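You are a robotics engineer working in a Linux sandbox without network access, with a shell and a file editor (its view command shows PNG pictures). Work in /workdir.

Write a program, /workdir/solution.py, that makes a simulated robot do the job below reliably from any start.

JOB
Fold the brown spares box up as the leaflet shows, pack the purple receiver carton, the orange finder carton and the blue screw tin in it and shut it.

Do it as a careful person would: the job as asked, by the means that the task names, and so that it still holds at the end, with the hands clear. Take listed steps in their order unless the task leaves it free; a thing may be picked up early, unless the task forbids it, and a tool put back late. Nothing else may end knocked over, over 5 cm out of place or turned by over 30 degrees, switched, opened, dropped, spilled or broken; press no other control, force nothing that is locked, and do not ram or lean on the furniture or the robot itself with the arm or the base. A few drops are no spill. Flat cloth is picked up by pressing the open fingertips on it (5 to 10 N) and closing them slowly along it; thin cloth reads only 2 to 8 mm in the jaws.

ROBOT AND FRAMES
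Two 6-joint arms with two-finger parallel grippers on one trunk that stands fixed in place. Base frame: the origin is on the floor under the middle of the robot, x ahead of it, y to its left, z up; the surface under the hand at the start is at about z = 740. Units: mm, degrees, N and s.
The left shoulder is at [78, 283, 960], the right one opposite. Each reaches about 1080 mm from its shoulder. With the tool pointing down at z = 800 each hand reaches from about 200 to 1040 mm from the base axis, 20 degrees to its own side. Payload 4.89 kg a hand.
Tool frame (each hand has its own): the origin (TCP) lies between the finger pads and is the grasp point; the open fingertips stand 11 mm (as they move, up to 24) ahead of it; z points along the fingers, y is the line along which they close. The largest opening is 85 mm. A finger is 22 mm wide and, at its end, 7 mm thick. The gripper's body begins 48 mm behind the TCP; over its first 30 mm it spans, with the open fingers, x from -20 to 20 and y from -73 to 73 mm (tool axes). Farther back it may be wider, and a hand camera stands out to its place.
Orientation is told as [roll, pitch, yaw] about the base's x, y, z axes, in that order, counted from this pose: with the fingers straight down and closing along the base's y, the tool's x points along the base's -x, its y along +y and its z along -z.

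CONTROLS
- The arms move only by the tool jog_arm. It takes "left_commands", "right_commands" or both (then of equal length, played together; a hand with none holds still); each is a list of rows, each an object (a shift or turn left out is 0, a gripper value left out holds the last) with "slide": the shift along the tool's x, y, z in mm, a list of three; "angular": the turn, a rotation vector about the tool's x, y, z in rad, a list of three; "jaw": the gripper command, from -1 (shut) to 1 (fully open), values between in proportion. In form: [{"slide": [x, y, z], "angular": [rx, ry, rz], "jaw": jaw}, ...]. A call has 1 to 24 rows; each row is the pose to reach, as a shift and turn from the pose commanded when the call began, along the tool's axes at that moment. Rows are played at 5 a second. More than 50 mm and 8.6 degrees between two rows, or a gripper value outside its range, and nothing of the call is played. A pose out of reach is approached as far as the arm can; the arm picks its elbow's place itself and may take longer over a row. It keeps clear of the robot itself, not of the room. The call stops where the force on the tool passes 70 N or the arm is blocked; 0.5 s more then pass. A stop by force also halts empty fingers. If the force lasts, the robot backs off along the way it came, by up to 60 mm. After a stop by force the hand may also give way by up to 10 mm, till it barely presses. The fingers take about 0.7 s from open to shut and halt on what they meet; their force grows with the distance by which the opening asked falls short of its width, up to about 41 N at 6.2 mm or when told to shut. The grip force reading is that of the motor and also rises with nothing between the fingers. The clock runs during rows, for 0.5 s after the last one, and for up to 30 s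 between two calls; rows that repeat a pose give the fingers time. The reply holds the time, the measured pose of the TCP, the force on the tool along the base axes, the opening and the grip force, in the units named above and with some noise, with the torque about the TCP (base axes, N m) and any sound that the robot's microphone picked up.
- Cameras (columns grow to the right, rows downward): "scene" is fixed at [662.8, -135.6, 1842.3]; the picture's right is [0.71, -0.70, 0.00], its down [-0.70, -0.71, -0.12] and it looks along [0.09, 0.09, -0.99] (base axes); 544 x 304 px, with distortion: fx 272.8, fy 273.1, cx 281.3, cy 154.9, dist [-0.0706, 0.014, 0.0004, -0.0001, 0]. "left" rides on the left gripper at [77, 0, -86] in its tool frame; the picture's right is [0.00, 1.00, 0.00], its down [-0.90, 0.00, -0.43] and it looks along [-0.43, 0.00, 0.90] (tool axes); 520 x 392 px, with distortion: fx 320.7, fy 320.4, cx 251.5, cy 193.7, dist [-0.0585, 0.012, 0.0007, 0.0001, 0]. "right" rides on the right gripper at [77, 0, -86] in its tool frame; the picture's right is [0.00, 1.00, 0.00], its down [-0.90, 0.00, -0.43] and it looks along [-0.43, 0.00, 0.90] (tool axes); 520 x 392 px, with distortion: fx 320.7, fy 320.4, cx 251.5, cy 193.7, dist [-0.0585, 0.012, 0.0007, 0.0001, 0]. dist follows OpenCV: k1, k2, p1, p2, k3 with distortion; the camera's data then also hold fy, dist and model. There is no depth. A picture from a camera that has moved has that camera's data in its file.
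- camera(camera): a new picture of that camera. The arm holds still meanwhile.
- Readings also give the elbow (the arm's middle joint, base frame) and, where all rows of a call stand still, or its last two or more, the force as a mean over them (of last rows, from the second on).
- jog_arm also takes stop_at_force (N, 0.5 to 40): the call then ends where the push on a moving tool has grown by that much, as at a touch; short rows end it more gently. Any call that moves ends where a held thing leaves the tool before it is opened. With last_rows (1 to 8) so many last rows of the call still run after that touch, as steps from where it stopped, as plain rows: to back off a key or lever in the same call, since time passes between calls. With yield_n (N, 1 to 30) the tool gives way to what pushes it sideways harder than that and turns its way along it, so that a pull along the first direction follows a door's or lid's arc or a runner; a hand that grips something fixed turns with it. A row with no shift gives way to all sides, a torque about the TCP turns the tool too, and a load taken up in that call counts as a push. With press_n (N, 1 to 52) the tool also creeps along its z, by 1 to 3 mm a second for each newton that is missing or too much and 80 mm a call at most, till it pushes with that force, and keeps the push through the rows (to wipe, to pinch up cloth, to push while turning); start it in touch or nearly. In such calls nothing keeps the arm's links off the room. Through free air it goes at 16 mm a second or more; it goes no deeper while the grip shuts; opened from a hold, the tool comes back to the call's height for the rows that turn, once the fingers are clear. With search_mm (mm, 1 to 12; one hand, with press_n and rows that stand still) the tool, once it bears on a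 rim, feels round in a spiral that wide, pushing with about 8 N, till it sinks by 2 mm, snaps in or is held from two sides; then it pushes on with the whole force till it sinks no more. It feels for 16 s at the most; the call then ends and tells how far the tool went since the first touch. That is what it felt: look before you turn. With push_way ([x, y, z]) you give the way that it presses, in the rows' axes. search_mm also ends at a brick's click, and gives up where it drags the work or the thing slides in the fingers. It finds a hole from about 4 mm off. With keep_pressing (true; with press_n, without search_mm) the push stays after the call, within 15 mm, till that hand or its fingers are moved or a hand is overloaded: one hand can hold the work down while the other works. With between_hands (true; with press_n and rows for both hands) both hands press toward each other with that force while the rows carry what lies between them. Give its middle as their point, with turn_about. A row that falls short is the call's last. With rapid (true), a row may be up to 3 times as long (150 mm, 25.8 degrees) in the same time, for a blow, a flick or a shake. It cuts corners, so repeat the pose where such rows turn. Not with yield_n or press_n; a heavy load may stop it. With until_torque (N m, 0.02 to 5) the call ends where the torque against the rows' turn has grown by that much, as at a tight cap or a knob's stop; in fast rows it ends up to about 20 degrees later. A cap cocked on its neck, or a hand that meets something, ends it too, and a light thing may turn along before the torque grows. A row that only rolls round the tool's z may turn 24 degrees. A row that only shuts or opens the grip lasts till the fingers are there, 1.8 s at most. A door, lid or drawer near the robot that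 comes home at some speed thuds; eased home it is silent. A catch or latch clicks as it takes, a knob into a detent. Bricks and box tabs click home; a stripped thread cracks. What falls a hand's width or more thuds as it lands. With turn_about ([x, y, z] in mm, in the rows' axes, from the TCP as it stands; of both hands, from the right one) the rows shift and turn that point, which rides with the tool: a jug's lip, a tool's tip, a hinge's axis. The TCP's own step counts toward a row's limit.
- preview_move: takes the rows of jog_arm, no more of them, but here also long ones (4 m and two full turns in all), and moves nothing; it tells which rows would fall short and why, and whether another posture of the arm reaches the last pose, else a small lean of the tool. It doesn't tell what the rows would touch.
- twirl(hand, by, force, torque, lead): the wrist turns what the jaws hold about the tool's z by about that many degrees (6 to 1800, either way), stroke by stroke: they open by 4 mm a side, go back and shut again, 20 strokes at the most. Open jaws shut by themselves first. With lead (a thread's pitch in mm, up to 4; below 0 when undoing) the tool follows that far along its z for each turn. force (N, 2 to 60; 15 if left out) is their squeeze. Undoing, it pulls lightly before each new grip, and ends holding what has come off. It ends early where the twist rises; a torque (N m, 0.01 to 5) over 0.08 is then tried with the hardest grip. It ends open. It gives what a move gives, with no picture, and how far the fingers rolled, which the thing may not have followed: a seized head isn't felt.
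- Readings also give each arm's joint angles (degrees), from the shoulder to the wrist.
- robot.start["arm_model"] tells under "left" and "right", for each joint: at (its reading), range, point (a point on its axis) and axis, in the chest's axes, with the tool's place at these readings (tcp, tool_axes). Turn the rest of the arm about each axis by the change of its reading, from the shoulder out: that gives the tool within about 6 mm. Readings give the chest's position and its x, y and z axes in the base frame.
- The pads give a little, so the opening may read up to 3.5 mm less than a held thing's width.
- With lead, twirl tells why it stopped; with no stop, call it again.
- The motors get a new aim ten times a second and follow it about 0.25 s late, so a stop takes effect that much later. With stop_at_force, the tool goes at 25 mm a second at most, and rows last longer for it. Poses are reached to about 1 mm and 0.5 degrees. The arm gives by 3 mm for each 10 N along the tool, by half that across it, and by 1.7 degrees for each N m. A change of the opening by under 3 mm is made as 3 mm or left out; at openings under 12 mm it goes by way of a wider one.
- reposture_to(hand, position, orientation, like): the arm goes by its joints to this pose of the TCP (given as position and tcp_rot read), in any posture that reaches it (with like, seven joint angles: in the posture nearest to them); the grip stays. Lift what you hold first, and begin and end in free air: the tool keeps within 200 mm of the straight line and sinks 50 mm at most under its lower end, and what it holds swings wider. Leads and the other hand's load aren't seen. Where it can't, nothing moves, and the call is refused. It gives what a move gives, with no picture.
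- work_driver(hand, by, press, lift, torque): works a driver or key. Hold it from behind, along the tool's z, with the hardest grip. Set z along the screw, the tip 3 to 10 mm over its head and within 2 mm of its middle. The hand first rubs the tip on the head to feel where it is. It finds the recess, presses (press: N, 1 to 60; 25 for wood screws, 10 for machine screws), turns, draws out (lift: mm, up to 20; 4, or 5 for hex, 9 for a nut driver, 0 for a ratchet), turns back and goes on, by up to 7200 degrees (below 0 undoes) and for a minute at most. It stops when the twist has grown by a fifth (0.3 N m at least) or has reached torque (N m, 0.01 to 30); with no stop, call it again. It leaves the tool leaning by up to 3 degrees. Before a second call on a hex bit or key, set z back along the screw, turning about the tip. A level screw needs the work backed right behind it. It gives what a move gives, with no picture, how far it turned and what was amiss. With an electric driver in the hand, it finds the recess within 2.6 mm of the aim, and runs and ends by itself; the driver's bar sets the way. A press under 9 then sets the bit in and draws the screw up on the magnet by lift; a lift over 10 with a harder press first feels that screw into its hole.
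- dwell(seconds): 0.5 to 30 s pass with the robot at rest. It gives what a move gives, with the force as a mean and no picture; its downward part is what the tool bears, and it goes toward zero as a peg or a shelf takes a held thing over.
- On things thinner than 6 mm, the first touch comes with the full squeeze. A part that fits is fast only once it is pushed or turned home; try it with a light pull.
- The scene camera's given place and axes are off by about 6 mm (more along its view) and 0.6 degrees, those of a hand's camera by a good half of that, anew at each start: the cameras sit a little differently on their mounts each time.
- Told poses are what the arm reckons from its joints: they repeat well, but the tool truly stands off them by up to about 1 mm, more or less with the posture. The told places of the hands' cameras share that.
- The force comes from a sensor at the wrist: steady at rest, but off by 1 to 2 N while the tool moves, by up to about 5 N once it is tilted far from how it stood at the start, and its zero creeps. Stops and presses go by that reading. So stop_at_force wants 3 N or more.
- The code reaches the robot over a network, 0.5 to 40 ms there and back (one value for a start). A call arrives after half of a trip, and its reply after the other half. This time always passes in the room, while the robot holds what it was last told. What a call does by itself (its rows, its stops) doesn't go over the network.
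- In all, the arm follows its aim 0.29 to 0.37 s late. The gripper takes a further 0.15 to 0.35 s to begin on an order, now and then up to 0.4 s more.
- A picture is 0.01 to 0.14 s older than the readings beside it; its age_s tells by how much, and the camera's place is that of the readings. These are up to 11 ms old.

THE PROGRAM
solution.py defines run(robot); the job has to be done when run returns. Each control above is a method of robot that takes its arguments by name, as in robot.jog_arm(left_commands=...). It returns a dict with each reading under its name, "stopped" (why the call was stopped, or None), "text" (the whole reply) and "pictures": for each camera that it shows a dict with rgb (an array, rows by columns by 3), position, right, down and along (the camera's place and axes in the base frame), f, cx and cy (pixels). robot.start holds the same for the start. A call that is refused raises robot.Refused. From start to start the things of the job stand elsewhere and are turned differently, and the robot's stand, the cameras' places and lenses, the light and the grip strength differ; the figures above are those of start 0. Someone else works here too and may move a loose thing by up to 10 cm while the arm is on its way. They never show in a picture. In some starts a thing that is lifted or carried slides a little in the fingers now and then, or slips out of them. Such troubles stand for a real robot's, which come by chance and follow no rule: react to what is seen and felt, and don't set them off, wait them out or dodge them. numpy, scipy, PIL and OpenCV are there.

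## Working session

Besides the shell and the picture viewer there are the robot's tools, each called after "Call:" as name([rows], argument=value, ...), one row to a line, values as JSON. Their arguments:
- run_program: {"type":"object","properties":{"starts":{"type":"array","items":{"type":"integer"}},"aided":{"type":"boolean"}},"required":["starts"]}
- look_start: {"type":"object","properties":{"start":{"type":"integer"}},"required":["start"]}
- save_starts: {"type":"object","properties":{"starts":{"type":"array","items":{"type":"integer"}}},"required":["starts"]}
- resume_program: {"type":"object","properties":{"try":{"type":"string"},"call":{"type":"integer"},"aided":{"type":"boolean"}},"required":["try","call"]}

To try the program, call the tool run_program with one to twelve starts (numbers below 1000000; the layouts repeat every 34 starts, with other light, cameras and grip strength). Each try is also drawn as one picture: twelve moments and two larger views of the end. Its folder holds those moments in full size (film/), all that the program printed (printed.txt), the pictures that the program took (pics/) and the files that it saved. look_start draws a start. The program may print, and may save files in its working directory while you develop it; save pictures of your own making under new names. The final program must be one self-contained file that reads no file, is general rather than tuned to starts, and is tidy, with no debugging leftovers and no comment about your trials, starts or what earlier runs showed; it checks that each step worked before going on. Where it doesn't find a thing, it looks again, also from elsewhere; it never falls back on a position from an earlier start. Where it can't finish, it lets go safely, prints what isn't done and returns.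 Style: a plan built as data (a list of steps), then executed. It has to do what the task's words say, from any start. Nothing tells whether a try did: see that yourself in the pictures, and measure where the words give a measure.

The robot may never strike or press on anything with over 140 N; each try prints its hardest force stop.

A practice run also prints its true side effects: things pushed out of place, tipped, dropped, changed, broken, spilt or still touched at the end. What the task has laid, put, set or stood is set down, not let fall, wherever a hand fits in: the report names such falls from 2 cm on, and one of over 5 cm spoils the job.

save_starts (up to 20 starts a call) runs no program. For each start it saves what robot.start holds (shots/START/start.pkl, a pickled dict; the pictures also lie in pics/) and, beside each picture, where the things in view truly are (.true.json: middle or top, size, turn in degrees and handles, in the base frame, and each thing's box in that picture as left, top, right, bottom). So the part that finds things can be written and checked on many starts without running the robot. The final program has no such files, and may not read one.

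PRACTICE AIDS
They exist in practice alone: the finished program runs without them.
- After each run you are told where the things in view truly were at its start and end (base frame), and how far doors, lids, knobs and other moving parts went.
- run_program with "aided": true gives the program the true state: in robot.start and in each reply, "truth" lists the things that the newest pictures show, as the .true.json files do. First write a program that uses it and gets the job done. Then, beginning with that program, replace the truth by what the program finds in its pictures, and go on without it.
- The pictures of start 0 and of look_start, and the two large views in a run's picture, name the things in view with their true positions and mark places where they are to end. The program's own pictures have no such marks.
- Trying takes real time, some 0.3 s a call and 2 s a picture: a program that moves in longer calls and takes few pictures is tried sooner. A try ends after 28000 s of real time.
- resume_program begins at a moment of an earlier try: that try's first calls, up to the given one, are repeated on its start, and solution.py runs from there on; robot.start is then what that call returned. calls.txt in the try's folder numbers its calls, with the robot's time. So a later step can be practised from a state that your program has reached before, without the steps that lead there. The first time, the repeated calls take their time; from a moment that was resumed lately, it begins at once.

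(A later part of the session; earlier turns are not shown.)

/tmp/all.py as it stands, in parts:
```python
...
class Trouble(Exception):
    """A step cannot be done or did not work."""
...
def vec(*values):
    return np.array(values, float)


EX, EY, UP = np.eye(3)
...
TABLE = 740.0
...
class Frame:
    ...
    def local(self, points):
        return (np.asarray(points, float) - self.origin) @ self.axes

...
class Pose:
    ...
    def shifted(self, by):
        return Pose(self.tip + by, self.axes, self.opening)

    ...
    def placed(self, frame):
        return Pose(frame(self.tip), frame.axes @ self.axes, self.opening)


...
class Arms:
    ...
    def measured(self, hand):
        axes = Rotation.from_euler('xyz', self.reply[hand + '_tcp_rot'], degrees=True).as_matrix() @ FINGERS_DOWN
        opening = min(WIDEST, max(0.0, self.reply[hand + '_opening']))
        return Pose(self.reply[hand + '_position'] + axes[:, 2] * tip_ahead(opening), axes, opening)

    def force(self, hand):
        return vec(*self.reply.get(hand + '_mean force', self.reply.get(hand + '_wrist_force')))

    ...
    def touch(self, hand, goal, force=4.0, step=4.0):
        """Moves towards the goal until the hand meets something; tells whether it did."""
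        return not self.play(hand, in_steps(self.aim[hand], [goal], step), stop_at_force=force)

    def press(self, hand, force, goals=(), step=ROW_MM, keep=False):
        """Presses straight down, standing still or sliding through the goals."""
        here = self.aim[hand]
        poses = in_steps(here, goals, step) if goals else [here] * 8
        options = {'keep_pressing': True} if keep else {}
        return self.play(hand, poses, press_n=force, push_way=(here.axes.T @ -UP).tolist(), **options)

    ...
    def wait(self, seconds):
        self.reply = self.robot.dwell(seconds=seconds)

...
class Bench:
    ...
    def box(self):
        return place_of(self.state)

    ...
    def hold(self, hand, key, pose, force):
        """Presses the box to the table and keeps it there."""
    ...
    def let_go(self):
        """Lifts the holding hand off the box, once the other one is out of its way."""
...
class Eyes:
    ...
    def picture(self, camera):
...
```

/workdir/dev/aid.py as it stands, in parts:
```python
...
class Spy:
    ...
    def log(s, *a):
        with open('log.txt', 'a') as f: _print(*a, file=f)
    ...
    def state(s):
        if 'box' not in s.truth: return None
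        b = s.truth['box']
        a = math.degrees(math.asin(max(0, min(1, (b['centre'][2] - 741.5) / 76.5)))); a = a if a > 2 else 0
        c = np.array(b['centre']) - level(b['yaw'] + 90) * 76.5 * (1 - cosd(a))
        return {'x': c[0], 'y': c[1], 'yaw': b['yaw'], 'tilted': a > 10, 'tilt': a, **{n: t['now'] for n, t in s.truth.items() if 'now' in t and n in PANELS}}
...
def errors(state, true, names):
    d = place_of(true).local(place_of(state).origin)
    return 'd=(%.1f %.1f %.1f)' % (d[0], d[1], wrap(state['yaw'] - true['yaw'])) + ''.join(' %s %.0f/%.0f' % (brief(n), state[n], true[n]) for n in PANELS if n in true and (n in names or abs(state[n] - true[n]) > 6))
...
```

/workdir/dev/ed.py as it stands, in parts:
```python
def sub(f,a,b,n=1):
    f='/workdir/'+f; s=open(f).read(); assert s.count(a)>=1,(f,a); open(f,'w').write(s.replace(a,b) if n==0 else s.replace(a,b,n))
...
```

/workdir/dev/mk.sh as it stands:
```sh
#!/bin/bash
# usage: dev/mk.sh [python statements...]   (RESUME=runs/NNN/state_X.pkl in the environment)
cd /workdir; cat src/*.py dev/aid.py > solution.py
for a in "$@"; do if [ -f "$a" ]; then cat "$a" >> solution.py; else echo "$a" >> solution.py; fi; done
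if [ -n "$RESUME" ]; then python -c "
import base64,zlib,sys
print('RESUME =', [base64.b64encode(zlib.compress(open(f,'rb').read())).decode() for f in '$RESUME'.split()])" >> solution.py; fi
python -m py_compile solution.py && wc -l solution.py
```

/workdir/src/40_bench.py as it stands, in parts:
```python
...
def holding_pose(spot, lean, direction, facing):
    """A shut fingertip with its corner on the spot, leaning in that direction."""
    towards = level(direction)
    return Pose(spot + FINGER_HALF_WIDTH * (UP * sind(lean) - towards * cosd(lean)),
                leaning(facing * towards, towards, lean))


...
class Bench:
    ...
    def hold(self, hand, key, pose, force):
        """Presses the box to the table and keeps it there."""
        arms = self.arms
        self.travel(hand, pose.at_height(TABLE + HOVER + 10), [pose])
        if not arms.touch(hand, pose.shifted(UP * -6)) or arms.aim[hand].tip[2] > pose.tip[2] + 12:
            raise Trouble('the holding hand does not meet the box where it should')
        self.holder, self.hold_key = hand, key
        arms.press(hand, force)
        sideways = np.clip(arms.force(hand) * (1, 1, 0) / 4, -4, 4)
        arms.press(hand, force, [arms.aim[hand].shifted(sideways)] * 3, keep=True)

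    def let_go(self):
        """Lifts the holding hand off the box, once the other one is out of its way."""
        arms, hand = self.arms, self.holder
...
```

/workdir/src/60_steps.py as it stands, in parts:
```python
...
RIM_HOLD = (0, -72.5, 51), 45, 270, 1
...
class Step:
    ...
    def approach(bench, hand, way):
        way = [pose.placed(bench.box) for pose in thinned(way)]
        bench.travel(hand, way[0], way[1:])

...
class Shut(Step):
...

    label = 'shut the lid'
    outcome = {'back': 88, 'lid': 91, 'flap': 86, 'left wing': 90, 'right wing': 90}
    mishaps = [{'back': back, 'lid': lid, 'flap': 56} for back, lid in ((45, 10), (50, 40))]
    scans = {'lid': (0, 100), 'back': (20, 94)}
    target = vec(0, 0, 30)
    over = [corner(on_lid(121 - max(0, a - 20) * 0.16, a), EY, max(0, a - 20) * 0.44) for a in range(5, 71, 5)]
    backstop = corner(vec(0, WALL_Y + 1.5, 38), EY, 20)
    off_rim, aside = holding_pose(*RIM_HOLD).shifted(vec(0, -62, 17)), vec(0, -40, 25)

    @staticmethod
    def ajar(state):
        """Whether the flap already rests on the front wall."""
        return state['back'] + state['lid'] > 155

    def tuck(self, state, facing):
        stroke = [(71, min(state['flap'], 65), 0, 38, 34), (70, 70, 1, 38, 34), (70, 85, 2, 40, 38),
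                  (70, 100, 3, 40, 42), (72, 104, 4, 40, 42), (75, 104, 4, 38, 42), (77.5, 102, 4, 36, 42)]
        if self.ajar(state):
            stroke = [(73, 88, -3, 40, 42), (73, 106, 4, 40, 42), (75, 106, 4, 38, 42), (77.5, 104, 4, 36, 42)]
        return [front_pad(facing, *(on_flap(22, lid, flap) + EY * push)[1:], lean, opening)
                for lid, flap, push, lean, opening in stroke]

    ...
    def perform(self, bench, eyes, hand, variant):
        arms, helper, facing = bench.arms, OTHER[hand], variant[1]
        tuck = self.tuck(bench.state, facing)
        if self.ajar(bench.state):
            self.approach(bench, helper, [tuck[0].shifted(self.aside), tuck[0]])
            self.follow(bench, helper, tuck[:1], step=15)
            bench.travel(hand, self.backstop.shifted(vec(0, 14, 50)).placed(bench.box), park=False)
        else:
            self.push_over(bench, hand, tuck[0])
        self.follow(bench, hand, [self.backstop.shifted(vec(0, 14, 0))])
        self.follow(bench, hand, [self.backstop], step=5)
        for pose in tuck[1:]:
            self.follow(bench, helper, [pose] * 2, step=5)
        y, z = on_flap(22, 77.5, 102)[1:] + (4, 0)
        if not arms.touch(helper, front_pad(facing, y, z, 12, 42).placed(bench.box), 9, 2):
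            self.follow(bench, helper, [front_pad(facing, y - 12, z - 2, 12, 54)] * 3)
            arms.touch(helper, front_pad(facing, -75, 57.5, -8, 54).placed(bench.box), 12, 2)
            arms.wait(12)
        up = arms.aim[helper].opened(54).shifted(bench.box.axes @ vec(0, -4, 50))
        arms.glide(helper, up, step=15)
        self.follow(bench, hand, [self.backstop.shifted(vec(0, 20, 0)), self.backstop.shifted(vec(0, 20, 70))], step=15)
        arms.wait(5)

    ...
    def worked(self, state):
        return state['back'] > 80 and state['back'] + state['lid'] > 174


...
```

```bash
cd /workdir && cat dev/aid.py; cat dev/tr.sh; grep -n "^33[0-9] \|^34[0-9] " runs/074_start187/printed.txt | cut -c1-260 | head -5; tail -60 runs/074_start187/printed.txt | cut -c1-260
```

```text
# ---- development only
import base64, pickle, time, zlib
np.set_printoptions(precision=1, suppress=True, linewidth=200)
SHORT = {'front wall': 'front', 'wall top': 'top', 'inner wall': 'inner', 'back wall': 'back', 'lid flap': 'flap',
         'right lid wing': 'right wing', 'left lid wing': 'left wing', '': 'box'}
OVERRIDE, RESUME, STOP_AFTER, CALL0, TRACE_ANGLES = False, None, None, 0, True
def brief(n): return ''.join(w[0] for w in n.split()) if ' ' in n else n
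class Spy:
    def __init__(s, robot):
        s._r = robot; s.shown = {}; s.bench = None; s.truth = {}; s.t = 0; s.start = robot.start; s.calls = CALL0; s.note(robot.start); s.dumps = []
    def note(s, r):
        s.t = r.get('time', s.t)
        for t in r.get('truth', []):
            n = t['name'].replace('brown spares box', '').strip()
            s.truth[SHORT.get(n, n)] = dict(t, time=s.t)
        odd = [l for l in r.get('text', '').split('\n') if l and not l.startswith(('time', 'left_', 'right_', 'chest', 'left joints', 'right joints'))]
        odd = [l[:110] for l in odd if "stops so far" not in l and 'as the measured' not in l and 'pics/' not in l and 'as much as was asked' not in l and not l.startswith('stopped: the push on the tool grew')]
        if odd and 'time' in r and r is not s.start: s.log('   ! [%d]' % s.calls, odd[:3])
    def log(s, *a):
        with open('log.txt', 'a') as f: _print(*a, file=f)
    def __getattr__(s, name):
        f = getattr(s._r, name)
        if not callable(f) or isinstance(f, type): return f
        def call(**kw):
            r = f(**kw); s.calls += 1; s.note(r); s.last = r; s.trace(name, kw, r); return r
        return call
    def trace(s, name, kw, r):
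        if 'left_position' not in r or s.bench is None: return
        b = s.bench; box = b.box; old = b.arms.reply; b.arms.reply = r; parts = []
        for h in HANDS:
            if h + '_commands' in kw or name == 'dwell' or h == b.holder:
                parts.append('%s%s tip%s F%s op%.1f/%.0f' % (h[0].upper(), len(kw.get(h + '_commands', ())), box.local(b.arms.measured(h).tip), b.arms.force(h) @ box.axes, r[h + '_opening'], r[h + '_grasp_force']))
        b.arms.reply = old
        with open('trace.txt', 'a') as f: _print(s.calls, '%.0fs' % s.t, *parts, *(k[:5] + '=%s' % v for k, v in kw.items() if 'commands' not in k and k != 'push_way'), 'STOP' if r.get('stopped') else '', s.angles() if 'truth' in r and TRACE_ANGLES else '', file=f)
    def state(s):
        if 'box' not in s.truth: return None
        b = s.truth['box']
        a = math.degrees(math.asin(max(0, min(1, (b['centre'][2] - 741.5) / 76.5)))); a = a if a > 2 else 0
        c = np.array(b['centre']) - level(b['yaw'] + 90) * 76.5 * (1 - cosd(a))
        return {'x': c[0], 'y': c[1], 'yaw': b['yaw'], 'tilted': a > 10, 'tilt': a, **{n: t['now'] for n, t in s.truth.items() if 'now' in t and n in PANELS}}
    def angles(s):
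        now = {n: round(a) for n, a in (s.state() or {}).items() if n in PANELS or n == 'tilt'}; old = s.shown; s.shown = now
        return ' '.join(brief(n) + '=%.0f' % a for n, a in sorted(now.items()) if abs(a - old.get(n, 0)) > 0.6)
    def all_angles(s):
        return ' '.join(brief(n) + '=%.0f' % a for n, a in sorted((s.state() or {}).items()) if n in PANELS and abs(a) > 0.6)

_picture, _measure, _choose, _attempt, _move_box, _calibrate, _find_item, _print = Eyes.picture, Eyes.measure, choose, attempt, move_box, Eyes.calibrate, Eyes.find_item, print
SPY = None
def print(*a):
    if not str(a[0]).startswith('done'): SPY.log(*a)
def picture(self, camera):
    p = _picture(self, camera); s = self.arms.robot
    data = dict(s.last['pictures'][camera]); data['rgb'] = cv2.imencode('.png', np.uint8(data['rgb'])[..., ::-1])[1]
    p.dump = dict(n=len(s.dumps), call=s.calls, camera=camera, data=data, mount=self.mounts[camera].copy(), truth=s.state(),
                  poses={h: (q.tip, q.axes, q.opening) for h in HANDS for q in [self.arms.measured(h)]}, shoulder=self.arms.shoulder,
                  things={n: t for n, t in s.truth.items() if n not in PANELS}, state=dict(self.bench.state), uses=[])
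    s.dumps.append(p.dump); return p
def errors(state, true, names):
    d = place_of(true).local(place_of(state).origin)
    return 'd=(%.1f %.1f %.1f)' % (d[0], d[1], wrap(state['yaw'] - true['yaw'])) + ''.join(' %s %.0f/%.0f' % (brief(n), state[n], true[n]) for n in PANELS if n in true and (n in names or abs(state[n] - true[n]) > 6))
def measure(self, p, scans, guesses=({},)):
    s = self.arms.robot; before = dict(self.bench.state); t = time.process_time(); ok = _measure(self, p, scans, guesses); true = s.state(); st = self.bench.state
    p.dump['uses'].append(('measure', before, scans, ok, dict(st), guesses))
    if true:
        bad = not ok or apart(st, true) > 6 or any(abs(st[n] - true[n]) > 12 for n in scans if n in true)
        s.log('  see#%d %s' % (p.dump['n'], p.camera[0]), 'ok' if ok else 'NO', errors(st, true, scans), '%.1fs' % (time.process_time() - t), 'BAD' if bad else '')
        if OVERRIDE and bad and len(self.bench.fixtures) > 1:
            st.update({k: v for k, v in true.items() if k in scans or k not in PANELS}); return True
    return ok
def calibrate(self, overview):
    ok = _calibrate(self, overview); s = self.arms.robot
    s.log('calibrated', ok, *(c[0] + str(np.round(m * (10, 10, 10, 1, 1, 1, 10, 10)).astype(int)) for c, m in self.mounts.items()), '%.0fs' % time.process_time(), errors(self.bench.state, s.state(), ()) if s.state() else ''); return ok
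def find_item(self, item, p, near=None, span=130):
    place = _find_item(self, item, p, near, span); s = self.arms.robot; t = s.truth.get(item.name)
    p.dump['uses'].append(('item', item.name, near, span, place))
    s.log('  item#%d' % p.dump['n'], item.name[:6], place and '%.0f %.0f %.0f' % (place['x'], place['y'], place['yaw']), t and 'true %s %.0f tilt %s' % (np.array(t['centre']), t['yaw'], t.get('tilt')))
    return place
def choose(bench, eyes, stage, later):
    s = bench.arms.robot
    saved = dict(state=bench.state, items={i.name: v for i, v in bench.items.items()}, fixtures={k: np.float16(v) for k, v in bench.fixtures.items()}, table=bench.table,
                 holder=bench.holder, hold_key=bench.hold_key, mounts=eyes.mounts, labels=[x.label for x in stage + later], call=s.calls, contents=bench.contents,
                 aim={h: (q.tip, q.axes, q.opening) for h, q in bench.arms.aim.items()})
    pickle.dump(saved, open('state_%d.pkl' % s.calls, 'wb'))
    if STOP_AFTER and not any(STOP_AFTER in x.label for x in stage + later): raise Trouble('enough')
    return _choose(bench, eyes, stage, later)
def attempt(bench, eyes, step, demand, option):
    s = bench.arms.robot; s.log('[%d %.0fs] %s' % (s.calls, s.t, step.label), option[1:])
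    ok = _attempt(bench, eyes, step, demand, option); s.log('  ->', ok, ' '.join(brief(n) + '=%.0f' % (s.state() or {}).get(n, 0) for n in {**step.outcome, **step.scans})); return ok
def move_box(bench, eyes, steps):
    s = bench.arms.robot; o = dict(bench.state); s.log('[%d %.0fs] move' % (s.calls, s.t)); ok = _move_box(bench, eyes, steps)
    s.log('  moved', *('%.0f' % (bench.state[k] - o[k]) for k in ('x', 'y', 'yaw'))); return ok
Eyes.picture, Eyes.measure, Eyes.calibrate, Eyes.find_item = picture, measure, calibrate, find_item
_init = Bench.__init__
def init(self, robot): _init(self, robot); robot.bench = self
Bench.__init__ = init
_run, _survey, _make_plan = run, Eyes.survey, make_plan
def run(robot):
    global SPY, make_plan, CALL0
    if RESUME:
        saved = min((pickle.loads(zlib.decompress(base64.b64decode(r))) for r in RESUME), key=lambda v: sum(norm(Pose(*q).tcp - robot.start[h + '_position']) for h, q in v['aim'].items())); CALL0 = saved['call']
        saved['labels'] += ['fold the back wall up', 'set the box on its floor'] * ('stand the back wall up' in saved['labels'])
        make_plan = lambda: [st for st in ([x for x in stage if x.label in saved['labels']] for stage in _make_plan()) if st]
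        def survey(self):
            b = self.bench; b.state.update(saved['state']); b.table, b.holder, b.hold_key = saved['table'], saved['holder'], saved['hold_key']
            b.fixtures = {k: np.float64(v) for k, v in saved['fixtures'].items()}; self.mounts = {c: np.r_[m, 0, 0][:8] for c, m in saved['mounts'].items()}
            b.items = {i: saved['items'][i.name] for i in self.items if i.name in saved['items']}
            b.contents = saved.get('contents', [])
            b.arms.aim = {h: Pose(*q) for h, q in saved['aim'].items()}
        Eyes.survey = survey
    SPY = Spy(robot)
    try: _run(SPY)
    except Exception:
        import traceback; print(traceback.format_exc()[-1500:])
    finally:
        pickle.dump(SPY.dumps, open('dumps.pkl', 'wb')); print('end: %d calls %.0fs cpu %.0fs' % (SPY.calls, SPY.t, time.process_time()), SPY.all_angles())
#!/bin/bash
# usage: dev/tr.sh RUN FROM TO  (trace without the resting hand)
R=$(ls -d /workdir/runs/$1* | tail -1); awk -v a=$2 -v b=$3 '$1>=a && $1<=b' $R/trace.txt | sed -E '/[LR][1-9]/s/[LR]0 tip\[[^]]*\] F\[[^]]*\] op[^ ]* //; s/ +/ /g; s/\[ /[/g' | cut -c1-${W:-150}
```

```bash
cd /workdir && tail -32 runs/074_start187/log.txt | cut -c1-220; for r in runs/073* runs/074*; do echo $r; n=$(grep "shut the lid" $r/log.txt | head -1 | sed -E 's/\[([0-9]+).*/\1/'); W=150 dev/tr.sh $(basename $r) $((n+1)) $((n+6)) | grep -E "stop_=4|press"; grep -A1 "shut the lid" $r/log.txt | sed -n 2p; done
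```

```text
  see#32 r ok d=(-1.0 1.0 -0.4) top 91/83 inner 87/96 0.5s 
  see#33 r ok d=(-0.4 0.5 0.1) top 91/83 inner 87/96 back 39/40 1.4s 
  -> True tilted=0 back=40
[296 706s] pack the purple receiver carton ('right', (0, 1, 1), None)
  item#34 purple 360 -170 30 true [ 360. -171.  749.] -146 tilt 0
  see#35 r ok d=(-0.5 1.1 0.0) top 90/83 inner 87/96 0.3s 
  item#35 purple 567 33 70 true [568.  33. 752.] -110 tilt 0
  -> True 
[310 730s] pack the orange finder carton ('right', (0, 1, 1), None)
  item#36 orange 400 152 80 true [396. 151. 749.] 80 tilt 0
  see#37 r ok d=(-0.3 1.6 -0.1) top 89/83 inner 87/96 0.3s 
  item#37 orange 546 -35 60 true [545. -35. 752.] 70 tilt 0
  -> True 
[324 753s] pack the blue screw tin ('right', (12, 1, -1), None)
  item#38 blue s 960 -152 0 true [ 962. -152.  749.] -30 tilt 0
  see#39 r ok d=(-0.6 0.7 -0.1) inner 87/96 0.3s 
  item#39 blue s 612 -20 0 true [611. -18. 752.] 70 tilt 0
  -> True 
[340 791s] shut the lid ('right', (0, 1), ((0, -72.5, 51), 45, 270, 1))
  see#40 r NO d=(1.6 34.4 -1.1) back 39/32 0.3s BAD
  see#41 r ok d=(0.5 9.7 -0.1) 0.4s BAD
  -> False back=34 lid=-2 flap=58 lw=97 rw=98
[352 808s] shut the lid ('right', (0, 1), ((0, -72.5, 51), 45, 270, 1))
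shut the lid: the holding hand does not meet the box where it should
  see#42 r ok d=(1.1 1.0 0.0) back 31/34 lid -2/-2 rw 90/98 2.5s 
  -> False back=34 lid=-2 flap=58 lw=97 rw=98
[359 818s] shut the lid ('right', (0, 1), ((0, -72.5, 51), 45, 270, 1))
  see#43 r ok d=(0.4 0.9 -0.4) top 86/92 0.4s 
  see#44 r ok d=(-0.7 1.0 -0.3) top 86/94 back 87/87 lid 87/87 rw 90/97 lw 90/97 2.6s 
  -> True back=87 lid=87 flap=90 lw=97 rw=97
The box is folded, packed and shut.
end: 393 calls 898s cpu 54s back=87 flap=90 front=89 inner=85 lbe=89 lfe=90 ls=90 lw=97 lid=87 rbe=89 rfe=90 rs=90 rw=97 top=94
runs/073_start141
404 948s L10 tip[-0.1 -65. 59.2] F[-2.2 -0.6 2.4] op0.0/17 stop_=4.0 STOP 
405 951s L8 tip[0.1 -64.2 58.5] F[0.4 -0.6 16.9] op0.0/17 press=20 front=90
406 952s L3 tip[0.1 -64.2 58.5] F[0.8 -0.4 19.8] op0.0/17 press=20 keep_=True 
  see#44 r ok d=(0.7 1.3 0.1) 0.4s 
runs/073_start172
355 863s R10 tip[-0.7 -64.9 58.9] F[-0.2 0.9 2. ] op0.0/17 stop_=4.0 STOP 
356 865s R8 tip[-0.7 -64. 58. ] F[0.8 0.8 16.7] op0.0/17 press=20 front=90 inner=86 top=93
357 866s R3 tip[-0.7 -64. 57.9] F[1. 0.3 19.6] op0.0/17 press=20 keep_=True inner=85 top=94
  see#41 l ok d=(-0.0 1.5 -0.5) top 88/94 0.4s 
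runs/073_start176
401 934s L10 tip[0.2 -64.9 59.3] F[-2.6 0.9 0.4] op0.0/17 stop_=4.0 STOP 
402 936s L8 tip[0.2 -64.6 58.8] F[-4.2 -0.3 17.4] op0.0/17 press=20 front=90
403 937s L3 tip[0.2 -64.4 58.8] F[-0.7 -0.1 19.7] op0.0/17 press=20 keep_=True 
  see#44 r ok d=(0.3 -1.4 0.5) 0.3s 
runs/073_start180
362 854s R10 tip[-0.2 -64.4 59. ] F[0.6 0.9 1.2] op0.0/20 stop_=4.0 STOP 
363 856s R8 tip[-0.3 -64.1 58.7] F[1. 0.1 17.1] op0.0/19 press=20 front=90
364 858s R3 tip[-0.3 -64.1 58.7] F[1. 0.1 19.9] op0.0/19 press=20 keep_=True 
  see#41 l ok d=(1.6 -1.8 -0.2) 0.3s 
runs/073_start181
368 847s L10 tip[0. -65.6 59.2] F[0.9 1.3 -3. ] op0.0/35 stop_=4.0 STOP 
369 849s L8 tip[-0.2 -65.1 58.7] F[-0.8 0.2 17.1] op0.0/35 press=20 front=90
370 850s L3 tip[-0.2 -65.5 58.8] F[-0.6 0.7 19.6] op0.0/35 press=20 keep_=True 
  see#42 r ok d=(0.5 -1.9 0.2) 0.3s 
runs/073_start184
391 957s L10 tip[0.1 -64.3 58.8] F[-1.5 -0.2 0.5] op0.0/12 stop_=4.0 STOP 
392 959s L8 tip[0. -64.5 58.5] F[0.5 2.1 18. ] op0.0/12 press=20 
393 960s L3 tip[0.1 -64.5 58.4] F[1. 0.8 20.1] op0.0/11 press=20 keep_=True 
  see#44 r ok d=(-0.9 -1.7 -0.1) 0.3s 
runs/074_start178
399 935s R10 tip[-0.3 -64.6 58.8] F[-1.1 0.6 1.8] op0.0/26 stop_=4.0 STOP 
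400 938s R8 tip[-0.4 -64.2 58.4] F[-6.5 0.7 17.2] op0.0/26 press=20 front=90
401 939s R3 tip[-0.4 -64.6 58.4] F[-4.3 1.4 19.7] op0.0/26 press=20 keep_=True front=89
  see#48 l ok d=(0.8 -0.7 0.6) top 83/91 0.3s 
runs/074_start187
342 797s L10 tip[0.6 -63.9 59.1] F[-2.1 -1.2 0.7] op0.0/34 stop_=4.0 STOP 
343 799s L8 tip[0.1 -63.7 41.3] F[-1.6 1.3 7.9] op0.0/32 press=20 front=90 tilt=19
344 800s L3 tip[-0.1 -64.5 31.2] F[-1.4 -0.2 2.3] op0.0/34 press=20 keep_=True back=32 front=89 lbe=85 lid=-3 rbe=84 tilt=0 top=84
  see#40 r NO d=(1.6 34.4 -1.1) back 39/32 0.3s BAD
runs/074_start191
392 918s R10 tip[-0.1 -65. 59.5] F[1.4 -1.3 1.9] op0.0/32 stop_=4.0 STOP 
393 920s R8 tip[-0.3 -64.4 59.1] F[1. -2.8 17. ] op0.0/31 press=20 lbe=85 lfe=91
394 922s R3 tip[-0.3 -64.8 59.1] F[0.4 -2.1 19.7] op0.0/31 press=20 keep_=True inner=97 lfe=90 top=82
  see#44 l ok d=(0.6 0.0 -0.5) inner 87/96 0.3s 
runs/074_start198
386 906s L10 tip[-0.9 -63.7 59.7] F[-1.1 -0.4 1.1] op0.0/23 stop_=4.0 STOP 
387 908s L8 tip[-0.9 -62.8 59.4] F[-2. -0.9 16.9] op0.0/22 press=20 front=90
388 910s L3 tip[-0.9 -63.5 59.5] F[-1. -0.1 19.4] op0.0/22 press=20 keep_=True 
  see#43 r ok d=(-0.3 -1.1 -0.1) lbe 79/86 0.4s 
runs/074_start199
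377 907s L10 tip[0.8 -64.7 59.3] F[0.4 0.8 -0.5] op0.0/21 stop_=4.0 STOP 
378 909s L8 tip[1. -64.6 58.8] F[-1.1 -0.5 17.4] op0.0/21 press=20 front=90
379 910s L3 tip[0.9 -64.7 58.8] F[0.2 -0.1 19.4] op0.0/21 press=20 keep_=True front=89
  see#42 r ok d=(-0.7 -0.9 0.0) 0.3s 
runs/074_start203
375 868s L10 tip[1.4 -66.2 59.2] F[-0.8 1.8 2.2] op0.0/23 stop_=4.0 STOP 
376 870s L8 tip[1.6 -65.8 58.9] F[-0.9 0.3 17.4] op0.0/23 press=20 front=90
377 872s L3 tip[1.6 -65.8 58.9] F[-0.9 0.4 20.3] op0.0/23 press=20 keep_=True 
  see#45 r ok d=(0.6 -0.3 -0.3) 0.3s 
```

```bash
cd /workdir && for r in runs/06[5-9]* runs/07*; do grep -B1 -E "^  -> (True|False) back=[0-9]+ lid=[0-9]+ flap" $r/log.txt 2>/dev/null | grep -oE "back [0-9]+/[0-9]+ lid [0-9]+/[0-9]+" | tr '\n' ';' ; echo -n " "; awk '/stop_=12/' $r/trace.txt 2>/dev/null | grep -oE "[LR][1-9][0-9]* tip\[[^]]*\]|STOP" | tr '\n' ' ' ; echo $(basename $r); done | grep -v "^ *0" | head -70
```

```text
back 87/87 lid 90/93; L5 tip[ -0.1 -48.4  55. ] 066_start101
back 88/87 lid 90/93; L5 tip[ -0.8 -49.1  54.5] 066_start107
back 88/87 lid 90/94; L5 tip[ -0.5 -48.7  54. ] 066_start109
back 88/87 lid 90/93; L5 tip[ -0.  -48.2  55.3] 066_start117
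back 88/87 lid 90/94; L5 tip[  0.4 -48.2  54. ] 067_start136
back 88/88 lid 89/94; R5 tip[  1.  -48.   54.1] 067_start138
back 89/88 lid 89/94; L5 tip[ -0.2 -47.5  54. ] 067_start142
back 88/88 lid 90/94; R5 tip[ -0.1 -48.4  53.9] 067_start144
back 88/87 lid 85/93;back 89/87 lid 102/93; R5 tip[ -0.3 -48.3  54.6] R5 tip[ -0.2 -49.   54. ] 067_start146
back 87/88 lid 96/94; L5 tip[  0.3 -48.5  54.4] 067_start150
back 88/87 lid 92/93; L5 tip[ -0.5 -49.   54.5] 070_start151
back 87/88 lid 92/94; L5 tip[ -0.7 -48.   53.9] 070_start166
back 87/88 lid 92/94; L5 tip[ -0.2 -48.3  54.3] 073_start141
back 88/88 lid 92/94; R5 tip[ -0.1 -48.5  53.8] 073_start172
back 87/88 lid 92/94; L5 tip[ -0.  -48.8  54.4] 073_start176
back 88/88 lid 92/94; R5 tip[  0.9 -48.2  54.2] 073_start180
back 89/88 lid 100/93; L5 tip[ -0.3 -47.8  54.6] 073_start181
back 88/88 lid 100/94; L5 tip[  0.7 -48.6  54. ] 073_start184
back 88/88 lid 100/94; R5 tip[  0.3 -48.9  54. ] 074_start178
back 87/87 lid 87/87; L5 tip[ -0.1 -44.9  61.5] STOP 074_start187
back 88/87 lid 95/93; R5 tip[  0.7 -48.7  54.9] 074_start191
back 88/88 lid 103/94; L5 tip[ -0.2 -48.9  54.7] 074_start198
back 88/88 lid 92/93; L5 tip[  0.1 -48.3  54.5] 074_start199
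back 88/88 lid 92/94; L5 tip[ -0.8 -48.4  54.3] 074_start203
```

```bash
cd /workdir && cat dev/ed.py && cat > /tmp/e.py <<'EOF'
from ed import *
sub('src/40_bench.py', """        self.holder, self.hold_key = hand, key
        arms.press(hand, force)
""", """        self.holder, self.hold_key = hand, key
        met = arms.aim[hand]
        arms.touch(hand, met.shifted(UP * -7), 12, 2)
        if arms.measured(hand).tip[2] < met.tip[2] - 4:
            raise Trouble('the holding hand slips off the box')
        arms.press(hand, force)
""")
sub('src/60_steps.py', """    off_rim, aside = holding_pose(*RIM_HOLD).shifted(vec(0, -62, 17)), vec(0, -40, 25)
""", """    off_rim, aside = holding_pose(*RIM_HOLD).shifted(vec(0, -62, 17)), vec(0, -40, 25)
    pushed_home = False
""")
sub('src/60_steps.py', """        tuck = self.tuck(bench.state, facing)
        if self.ajar(bench.state):
            self.approach(bench, helper""", """        tuck, self.pushed_home = self.tuck(bench.state, facing), False
        if self.ajar(bench.state):
            self.approach(bench, helper""")
sub('src/60_steps.py', """            arms.wait(12)
""", """            arms.wait(12)
            self.pushed_home = arms.measured(helper).tip[2] < TABLE + 58
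""")
sub('src/60_steps.py', """        return state['back'] > 80 and state['back'] + state['lid'] > 174
""", """        return self.pushed_home and state['back'] > 80 and state['back'] + state['lid'] > 174
""")
EOF
PYTHONPATH=dev python /tmp/e.py && W=200 dev/tr.sh 074_start187 383 393;  W=200 dev/tr.sh 074_start203 396 406; RESUME=runs/074_start187/state_340.pkl dev/mk.sh "OVERRIDE=False"
```

```text
def sub(f,a,b,n=1):
    f='/workdir/'+f; s=open(f).read(); assert s.count(a)>=1,(f,a); open(f,'w').write(s.replace(a,b) if n==0 else s.replace(a,b,n))
def between(f,a,b,new):
    f='/workdir/'+f; s=open(f).read(); i=s.index(a); j=s.index(b,i) if b else len(s); open(f,'w').write(s[:i]+new+s[j:])
383 866s L5 tip[-0.6 -41.4 65. ] F[-0.1 -6.5 3.1] op42.2/4 stop_=9 back=86 flap=109 lid=83
384 867s L3 tip[-0.5 -45.7 63.5] F[0.1 0.1 1.6] op54.5/1 flap=92 lid=82
385 869s L5 tip[-0.1 -44.9 61.5] F[0.7 -1.2 1.9] op54.8/0 stop_=12 STOP back=87 flap=91 lid=87
386 881s L0 tip[0. -44.6 61.6] F[0.7 -1.4 1.8] op54.8/0 R0 tip[-1.1 86.8 34.5] F[0.9 -1. 0. ] op0.0/34 secon=12 flap=90
387 883s L4 tip[0. -48.9 110.9] F[-0.2 -0.8 0.6] op54.5/0 
388 885s R7 tip[-0.9 107.1 104.4] F[0.4 -1. -0.4] op0.0/34 
389 890s L0 tip[0.2 -48.7 110.9] F[0. -0.8 0.7] op54.5/0 R0 tip[-0.8 107.1 104.2] F[0.2 -0.9 -0.5] op0.0/34 secon=5 
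390 894s L17 tip[-140.4 -171.7 199.3] F[0.8 -0.1 0.2] op54.5/0 rw=97
391 897s R8 tip[118.5 -65.7 211.9] F[-1. 1.7 -1.8] op0.0/34 
392 898s R1 tip[118.6 -65.7 211.8] F[-0.9 1.5 -1.4] op0.0/33 
396 905s L3 tip[-0.3 -44.8 71.9] F[-0.1 -1.6 1.9] op42.8/1 flap=102 lid=79
397 907s L5 tip[-0.1 -41.7 64.9] F[0.2 -5.7 3.2] op43.5/3 stop_=9 back=86 flap=99 lid=83
398 908s L3 tip[-0.1 -45.9 62.5] F[-0.1 -0.1 0.8] op54.7/0 flap=92
399 910s L5 tip[-0.8 -48.4 54.3] F[0.3 -0.3 1. ] op54.7/1 stop_=12 back=88 flap=86 lid=94
400 922s L0 tip[-0.8 -48.4 54.1] F[0.1 -0.8 0.7] op54.7/0 R0 tip[-0.4 88.9 33.6] F[0.4 1.4 1.6] op0.0/27 secon=12 
401 924s L4 tip[-0.6 -52.3 103.9] F[0.4 -0.8 -0.3] op54.7/0 
402 926s R7 tip[0.1 108.8 104. ] F[0.1 1.3 1. ] op0.0/26 
403 932s L0 tip[-0.6 -52.1 103.8] F[0.4 -0.6 -0.2] op54.7/0 R0 tip[0. 108.8 103.9] F[0. 1.3 0.9] op0.0/27 secon=5 
404 936s L16 tip[-106.6 -252.4 199.8] F[0.2 -0.7 -0.1] op54.7/0 
405 938s R8 tip[106.2 -66.4 218. ] F[-0.7 -0.5 1.5] op0.0/27 
406 939s R1 tip[106.1 -66.5 218. ] F[-0.8 -0.3 1.3] op0.0/26 
2122 solution.py
```

Call:
resume_program(try="074_start187", call=340, aided=true)

```text
start 187: the program ran to its end; ended at 1020 s after 104 calls; force stops 0; side effects: none; picture: runs/075_start187/film.png
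truly, at the start (base frame, mm): brown spares box middle [567.0, -7.0, 741.0], turned -96.0 degrees; purple receiver carton middle [360.0, -171.0, 749.0], turned -146.0 degrees; brown spares box inside top [569.0, -8.0, 743.0], turned -96.0 degrees; orange finder carton middle [396.0, 151.0, 749.0], turned 80.0 degrees; blue screw tin middle [962.0, -152.0, 749.0], turned -30.0 degrees; leaflet middle [770.0, 295.0, 873.0], turned -13.0 degrees; brown spares box left back ear middle [678.0, 92.0, 741.0], turned to 0.0 degrees (shut 90.0, open 0.0); brown spares box left side middle [579.0, 103.0, 741.0], turned to 0.0 degrees (shut 90.0, open 0.0); brown spares box right lid wing middle [755.0, -128.0, 741.0], turned to 0.0 degrees (shut 90.0, open 0.0); brown spares box right back ear middle [656.0, -128.0, 741.0], turned to 0.0 degrees (shut 90.0, open 0.0); brown spares box left lid wing middle [776.0, 72.0, 741.0], turned to 0.0 degrees (shut 90.0, open 0.0); brown spares box left front ear middle [477.0, 113.0, 741.0], turned to -0.0 degrees (shut 90.0, open 0.0); brown spares box back wall middle [668.0, -18.0, 741.0], turned to -0.0 degrees (shut 90.0, open 0.0); brown spares box right side middle [556.0, -118.0, 741.0], turned to 0.0 degrees (shut 90.0, open 0.0); brown spares box lid middle [763.0, -28.0, 741.0], turned to 0.0 degrees (shut 90.0, open 0.0); brown spares box front wall middle [467.0, 3.0, 741.0], turned to -0.0 degrees (shut 90.0, open 0.0)
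truly, at the end (base frame, mm): brown spares box middle [501.0, -7.0, 741.0], turned -109.0 degrees; purple receiver carton middle [478.0, 42.0, 752.0], turned -126.0 degrees; brown spares box inside top [503.0, -7.0, 743.0], turned -109.0 degrees; orange finder carton middle [447.0, -37.0, 752.0], turned 93.0 degrees; blue screw tin middle [499.0, -5.0, 752.0], turned 78.0 degrees; brown spares box right lid wing middle [478.0, -83.0, 778.0], turned to 97.3 degrees (shut 90.0, open 0.0); brown spares box right side middle [473.0, -88.0, 766.0], turned to 89.8 degrees (shut 90.0, open 0.0); brown spares box wall top middle [432.0, 18.0, 789.0], turned to 94.6 degrees (shut 90.0, open 0.0); brown spares box lid middle [508.0, -9.0, 796.0], turned to 88.0 degrees (shut 90.0, open 0.0); brown spares box lid flap middle [440.0, 15.0, 782.0], turned to 90.2 degrees (shut 90.0, open 0.0); brown spares box inner wall middle [435.0, 16.0, 765.0], turned to 84.5 degrees (shut 90.0, open 0.0); brown spares box front wall middle [428.0, 19.0, 766.0], turned to 89.4 degrees (shut 90.0, open 0.0); brown spares box left lid wing middle [530.0, 68.0, 778.0], turned to 96.8 degrees (shut 90.0, open 0.0); brown spares box right back ear middle [551.0, -87.0, 766.0], turned to 89.4 degrees (shut 90.0, open 0.0); brown spares box left side middle [529.0, 75.0, 766.0], turned to 89.9 degrees (shut 90.0, open 0.0); brown spares box back wall middle [575.0, -32.0, 766.0], turned to 87.0 degrees (shut 90.0, open 0.0)
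truly, parts that move: brown spares box left back ear turns from 90 (shut) to 0 (open) degrees: 0 at the start, -68.2 to 156.6 on the way, 89.4 at the end; brown spares box left side turns from 90 (shut) to 0 (open) degrees: 0 at the start, 0 to 157.5 on the way, 89.9 at the end; brown spares box right lid wing turns from 90 (shut) to 0 (open) degrees: 0 at the start, 0 to 165.4 on the way, 97.3 at the end; brown spares box right back ear turns from 90 (shut) to 0 (open) degrees: 0 at the start, -68.1 to 157.3 on the way, 89.4 at the end; brown spares box left lid wing turns from 90 (shut) to 0 (open) degrees: 0 at the start, 0 to 164.5 on the way, 96.8 at the end; brown spares box left front ear turns from 90 (shut) to 0 (open) degrees: -0 at the start, -68.3 to 166.2 on the way, 89.6 at the end; brown spares box back wall turns from 90 (shut) to 0 (open) degrees: -0 at the start, -0.1 to 90.5 on the way, 87 at the end; brown spares box right side turns from 90 (shut) to 0 (open) degrees: 0 at the start, 0 to 157.5 on the way, 89.8 at the end
```

```bash
cd /workdir; cat runs/075_start187/log.txt | cut -c1-200; W=200 dev/tr.sh 075_start187 340 375
```

```text
[340 791s] shut the lid ('right', (0, 1), ((0, -72.5, 51), 45, 270, 1))
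  see#0 r ok d=(1.2 7.3 -0.1) inner 87/94 0.4s BAD
  -> False back=34 lid=-2 flap=58 lw=97 rw=98
[350 807s] shut the lid ('right', (0, 1), ((0, -72.5, 51), 45, 270, 1))
shut the lid: the holding hand does not meet the box where it should
  see#1 r ok d=(1.2 1.2 -0.3) inner 87/94 back 33/34 lid -3/-2 rw 90/98 2.0s 
  -> False back=34 lid=-2 flap=58 lw=97 rw=98
[357 817s] shut the lid ('right', (0, 1), ((0, -72.5, 51), 45, 270, 1))
  see#2 r NO d=(2.8 30.3 -0.3) rw 90/98 0.4s BAD
  see#3 r NO d=(2.8 30.3 -0.3) rw 90/98 0.4s BAD
  see#5 r ok d=(-0.3 1.3 -0.4) top 86/92 0.4s 
  -> False back=33 lid=-3 flap=58 lw=97 rw=98
[376 847s] move
  see#6 l ok d=(-0.8 1.1 -0.5) top 85/92 rfe 83/90 lfe 83/90 0.4s 
  moved -0 -30 -360
[388 876s] shut the lid ('right', (0, 1), ((0, -72.5, 51), 45, 270, 1))
  see#7 r ok d=(-0.7 1.2 -0.4) top 85/93 0.3s 
  see#8 r ok d=(0.3 1.1 -0.4) top 85/95 back 88/87 lid 87/87 rw 90/97 lw 90/97 2.5s 
  -> False back=87 lid=87 flap=90 lw=97 rw=97
[423 960s] shut the lid ('right', (0, 1), None)
  see#9 r ok d=(-0.6 1.1 -0.2) top 84/95 back 88/87 lid 88/88 rw 90/97 lw 90/97 2.6s 
  -> False back=87 lid=88 flap=90 lw=97 rw=97
Stopped: cannot shut the lid. Not done: shut the lid
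end: 444 calls 1020s cpu 13s back=87 flap=90 front=89 inner=84 lbe=89 lfe=90 ls=90 lw=97 lid=88 rbe=89 rfe=90 rs=90 rw=97 top=95
341 794s L12 tip[0.8 -64.2 90.9] F[-1.4 -1.5 0.5] op0.0/33 back=39 flap=58 front=89 inner=96 lbe=86 lfe=90 ls=90 lw=97 rbe=85 rfe=90 rs=89 rw=98 top=83
342 797s L10 tip[0.7 -63.6 59. ] F[-2.5 -0.4 -0.6] op0.0/34 stop_=4.0 STOP 
343 798s L4 tip[0.6 -63.4 57.4] F[-1.6 -0. 0.5] op0.0/32 stop_=12 STOP 
344 800s L8 tip[0.8 -64.1 38.2] F[-1.5 1.3 7.4] op0.0/32 press=20 back=32 lbe=85 lid=-3 rbe=84
345 802s L3 tip[0.3 -63.8 33.1] F[-1.2 2.6 11.9] op0.0/32 press=20 keep_=True back=33 front=90 tilt=4
346 803s R1 tip[-36.8 30.7 294.4] F[-0.2 -0.1 -0.1] op0.0/34 front=89 inner=94 lid=-2 tilt=3 top=85
347 804s R1 tip[-36.8 30.5 294.9] F[-0.2 -0.1 -0.2] op0.0/34 
349 806s L4 tip[-1.1 -47.1 55.6] F[-1.6 -0.7 -0.4] op0.0/34 back=34 tilt=0
350 807s L1 tip[-2.2 -46. 89.7] F[-0.7 -1.2 -0.4] op0.0/34 
351 808s L1 tip[-0.3 -64.1 90. ] F[-1.8 0. -0.2] op0.0/34 
352 810s L10 tip[-0.4 -64.2 52.7] F[-1.6 -1.5 0.8] op0.0/34 stop_=4.0 
353 812s L4 tip[-0.3 -64.1 52.7] F[-2. -1. 0.4] op13.9/0 
354 814s L5 tip[-1.1 -113.8 102.5] F[-2.3 -1. -0.2] op13.9/0 
355 816s R6 tip[98.4 26.3 232.2] F[-0.9 0.5 -0.4] op0.0/34 
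356 817s R1 tip[98.3 26.5 232.1] F[-1. 0.4 -0.4] op0.0/33 
358 820s L1 tip[0.3 -64.9 90. ] F[-1.9 -1.9 -0.6] op0.0/34 
359 823s L10 tip[0.3 -64.7 59.6] F[-1.9 -0.8 1.7] op0.0/32 stop_=4.0 STOP 
360 824s L4 tip[0.1 -64.8 58.4] F[-0.7 -0.4 -0.6] op0.0/34 stop_=12 STOP 
361 827s L8 tip[-0.5 -64.4 41.4] F[-1.6 1.6 7.6] op0.0/32 press=20 tilt=18 top=86
362 828s L3 tip[-0.6 -64.9 32.5] F[-1.4 -0.5 4.5] op0.0/32 press=20 keep_=True back=33 tilt=0
363 830s R6 tip[-36.7 30.3 295.5] F[0.6 -0.3 0.1] op0.0/34 inner=87 lid=-3 top=92
364 831s R1 tip[-36.4 30.5 295.2] F[0.8 -0.1 -0. ] op0.0/34 
366 833s R2 tip[-36.3 31.1 365.7] F[0.3 -1.1 -0.7] op0.0/34 
367 834s R1 tip[-36.3 30.8 365.6] F[0.2 -0.8 -0.7] op0.0/34 
369 836s L4 tip[-0.5 -64.4 54.3] F[-1.5 -1.2 -0.7] op0.0/34 
370 836s L1 tip[-0.7 -64.7 89.7] F[-2. -1.5 -0.8] op0.0/34 
371 839s L12 tip[-302.3 -333.7 379.1] F[0.8 -0.1 1. ] op0.0/33 
372 842s R12 tip[452.8 -68.2 378.6] F[0.1 -0.9 -0.5] op0.0/34 
374 846s R14 tip[-47.7 7.6 295.3] F[1. -0.6 0.2] op0.0/34 
375 847s R1 tip[-47.2 7.8 295.3] F[1. -0.8 0.1] op0.0/34 
```

```bash
cd /workdir && cat dev/mk.sh; cat > /tmp/p.py <<'EOF'
def execute(bench, eyes, plan):
    s = bench.arms.robot
    for y in (-75, -76.5, -78, -79.5, -74, -73, -72, -71):
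        eyes.picture('right')
        true = s.state()
        bench.state.update({k: true[k] for k in ('x', 'y', 'yaw')})
        key = (0, y, 51), 45, 270, 1
        try:
            bench.hold('left', key, holding_pose(*key).placed(bench.box), 20)
            bench.arms.wait(2)
        except Trouble as t:
            s.log('trouble', t)
        eyes.picture('right')
        now = s.state()
        s.log(y, 'tip', bench.box.local(bench.arms.measured('left').tip), 'F', bench.arms.force('left') @ bench.box.axes, errors(now, true, ()), 'tilt', now['tilt'], 'top', now['top'])
        bench.let_go()
EOF
RESUME=runs/074_start187/state_340.pkl dev/mk.sh "OVERRIDE=False" /tmp/p.py
```

```text
#!/bin/bash
# usage: dev/mk.sh [python statements...]   (RESUME=runs/NNN/state_X.pkl in the environment)
cd /workdir; cat src/*.py dev/aid.py > solution.py
for a in "$@"; do if [ -f "$a" ]; then cat "$a" >> solution.py; else echo "$a" >> solution.py; fi; done
if [ -n "$RESUME" ]; then python -c "
import base64,zlib,sys
print('RESUME =', [base64.b64encode(zlib.compress(open(f,'rb').read())).decode() for f in '$RESUME'.split()])" >> solution.py; fi
python -m py_compile solution.py && wc -l solution.py
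2138 solution.py
```

Call:
resume_program(try="074_start187", call=340, aided=true)

```text
start 187: the program ran to its end; ended at 915 s after 96 calls; force stops 0; side effects: none; picture: runs/076_start187/film.png
truly, at the start (base frame, mm): brown spares box middle [567.0, -7.0, 741.0], turned -96.0 degrees; purple receiver carton middle [360.0, -171.0, 749.0], turned -146.0 degrees; brown spares box inside top [569.0, -8.0, 743.0], turned -96.0 degrees; orange finder carton middle [396.0, 151.0, 749.0], turned 80.0 degrees; blue screw tin middle [962.0, -152.0, 749.0], turned -30.0 degrees; leaflet middle [770.0, 295.0, 873.0], turned -13.0 degrees; brown spares box left back ear middle [678.0, 92.0, 741.0], turned to 0.0 degrees (shut 90.0, open 0.0); brown spares box left side middle [579.0, 103.0, 741.0], turned to 0.0 degrees (shut 90.0, open 0.0); brown spares box right lid wing middle [755.0, -128.0, 741.0], turned to 0.0 degrees (shut 90.0, open 0.0); brown spares box right back ear middle [656.0, -128.0, 741.0], turned to 0.0 degrees (shut 90.0, open 0.0); brown spares box left lid wing middle [776.0, 72.0, 741.0], turned to 0.0 degrees (shut 90.0, open 0.0); brown spares box left front ear middle [477.0, 113.0, 741.0], turned to -0.0 degrees (shut 90.0, open 0.0); brown spares box back wall middle [668.0, -18.0, 741.0], turned to -0.0 degrees (shut 90.0, open 0.0); brown spares box right side middle [556.0, -118.0, 741.0], turned to 0.0 degrees (shut 90.0, open 0.0); brown spares box lid middle [763.0, -28.0, 741.0], turned to 0.0 degrees (shut 90.0, open 0.0); brown spares box front wall middle [467.0, 3.0, 741.0], turned to -0.0 degrees (shut 90.0, open 0.0)
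truly, at the end (base frame, mm): brown spares box middle [573.0, -4.0, 741.0], turned -110.0 degrees; purple receiver carton middle [572.0, 32.0, 752.0], turned -111.0 degrees; brown spares box inside top [574.0, -5.0, 743.0], turned -110.0 degrees; orange finder carton middle [548.0, -35.0, 752.0], turned 70.0 degrees; blue screw tin middle [614.0, -19.0, 752.0], turned 70.0 degrees; brown spares box wall top middle [504.0, 22.0, 789.0], turned to 94.4 degrees (shut 90.0, open 0.0); brown spares box front wall middle [501.0, 23.0, 766.0], turned to 89.4 degrees (shut 90.0, open 0.0); brown spares box inner wall middle [507.0, 20.0, 765.0], turned to 84.8 degrees (shut 90.0, open 0.0); brown spares box left side middle [603.0, 77.0, 766.0], turned to 89.9 degrees (shut 90.0, open 0.0); brown spares box right side middle [542.0, -85.0, 766.0], turned to 89.7 degrees (shut 90.0, open 0.0); brown spares box left back ear middle [664.0, 26.0, 765.0], turned to 85.9 degrees (shut 90.0, open 0.0); brown spares box right back ear middle [622.0, -86.0, 766.0], turned to 85.7 degrees (shut 90.0, open 0.0); brown spares box back wall middle [662.0, -37.0, 757.0], turned to 39.1 degrees (shut 90.0, open 0.0); brown spares box left lid wing middle [751.0, 14.0, 833.0], turned to 97.3 degrees (shut 90.0, open 0.0); brown spares box lid middle [732.0, -63.0, 817.0], turned to -0.4 degrees (shut 90.0, open 0.0); brown spares box lid flap middle [782.0, -82.0, 881.0], turned to 58.1 degrees (shut 90.0, open 0.0)
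truly, parts that move: brown spares box left back ear turns from 90 (shut) to 0 (open) degrees: 0 at the start, 0 to 85.9 on the way, 85.9 at the end; brown spares box left side turns from 90 (shut) to 0 (open) degrees: 0 at the start, 0 to 89.9 on the way, 89.9 at the end; brown spares box right lid wing turns from 90 (shut) to 0 (open) degrees: 0 at the start, 0 to 98 on the way, 98 at the end; brown spares box right back ear turns from 90 (shut) to 0 (open) degrees: 0 at the start, 0 to 85.7 on the way, 85.7 at the end; brown spares box left lid wing turns from 90 (shut) to 0 (open) degrees: 0 at the start, 0 to 97.3 on the way, 97.3 at the end; brown spares box left front ear turns from 90 (shut) to 0 (open) degrees: -0 at the start, -0 to -0 on the way, -0 at the end; brown spares box back wall turns from 90 (shut) to 0 (open) degrees: -0 at the start, -0 to 39.3 on the way, 39.1 at the end; brown spares box right side turns from 90 (shut) to 0 (open) degrees: 0 at the start, 0 to 89.7 on the way, 89.7 at the end
```

```bash
cd /workdir && cat $(ls -d runs/076* | tail -1)/log.txt | cut -c1-200
```

```text
-75 tip [  0.5 -66.4  59.1] F [-2.3 -0.3 20.6] d=(0.0 0.0 0.0) tilt 0 top 82.9
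-76.5 tip [ -0.4 -69.8  57.1] F [-0.5 -5.8 19.8] d=(0.0 0.0 0.0) tilt 0 top 83.0
-78 tip [  0.5 -70.8  56.9] F [-0.4 -3.  19.2] d=(0.0 0.0 0.0) tilt 0 top 83.0
-79.5 tip [  0.2 -74.9  50. ] F [-1.6 -6.5 18.7] d=(0.3 2.2 0.0) tilt 0 top 83.0
-74 tip [ -0.2 -65.7  58.9] F [ 0.2 -1.8 20.8] d=(0.0 0.0 0.0) tilt 0 top 83.2
-73 tip [  0.3 -64.6  58.5] F [-0.   0.4 18.8] d=(0.0 0.0 0.0) top 92/83 inner 88/96 tilt 0 top 91.6
-72 tip [  0.3 -63.9  58.4] F [ 0.7 -0.6 19.1] d=(0.0 0.0 0.0) tilt 0 top 92.2
-71 tip [ -0.2 -63.   58. ] F [-2.3 -0.3 21.2] d=(0.0 0.0 0.0) tilt 0 top 94.3
The box is folded, packed and shut.
end: 436 calls 915s cpu 1s back=39 flap=58 front=89 inner=85 lbe=86 ls=90 lw=97 rbe=86 rs=90 rw=98 top=94
```

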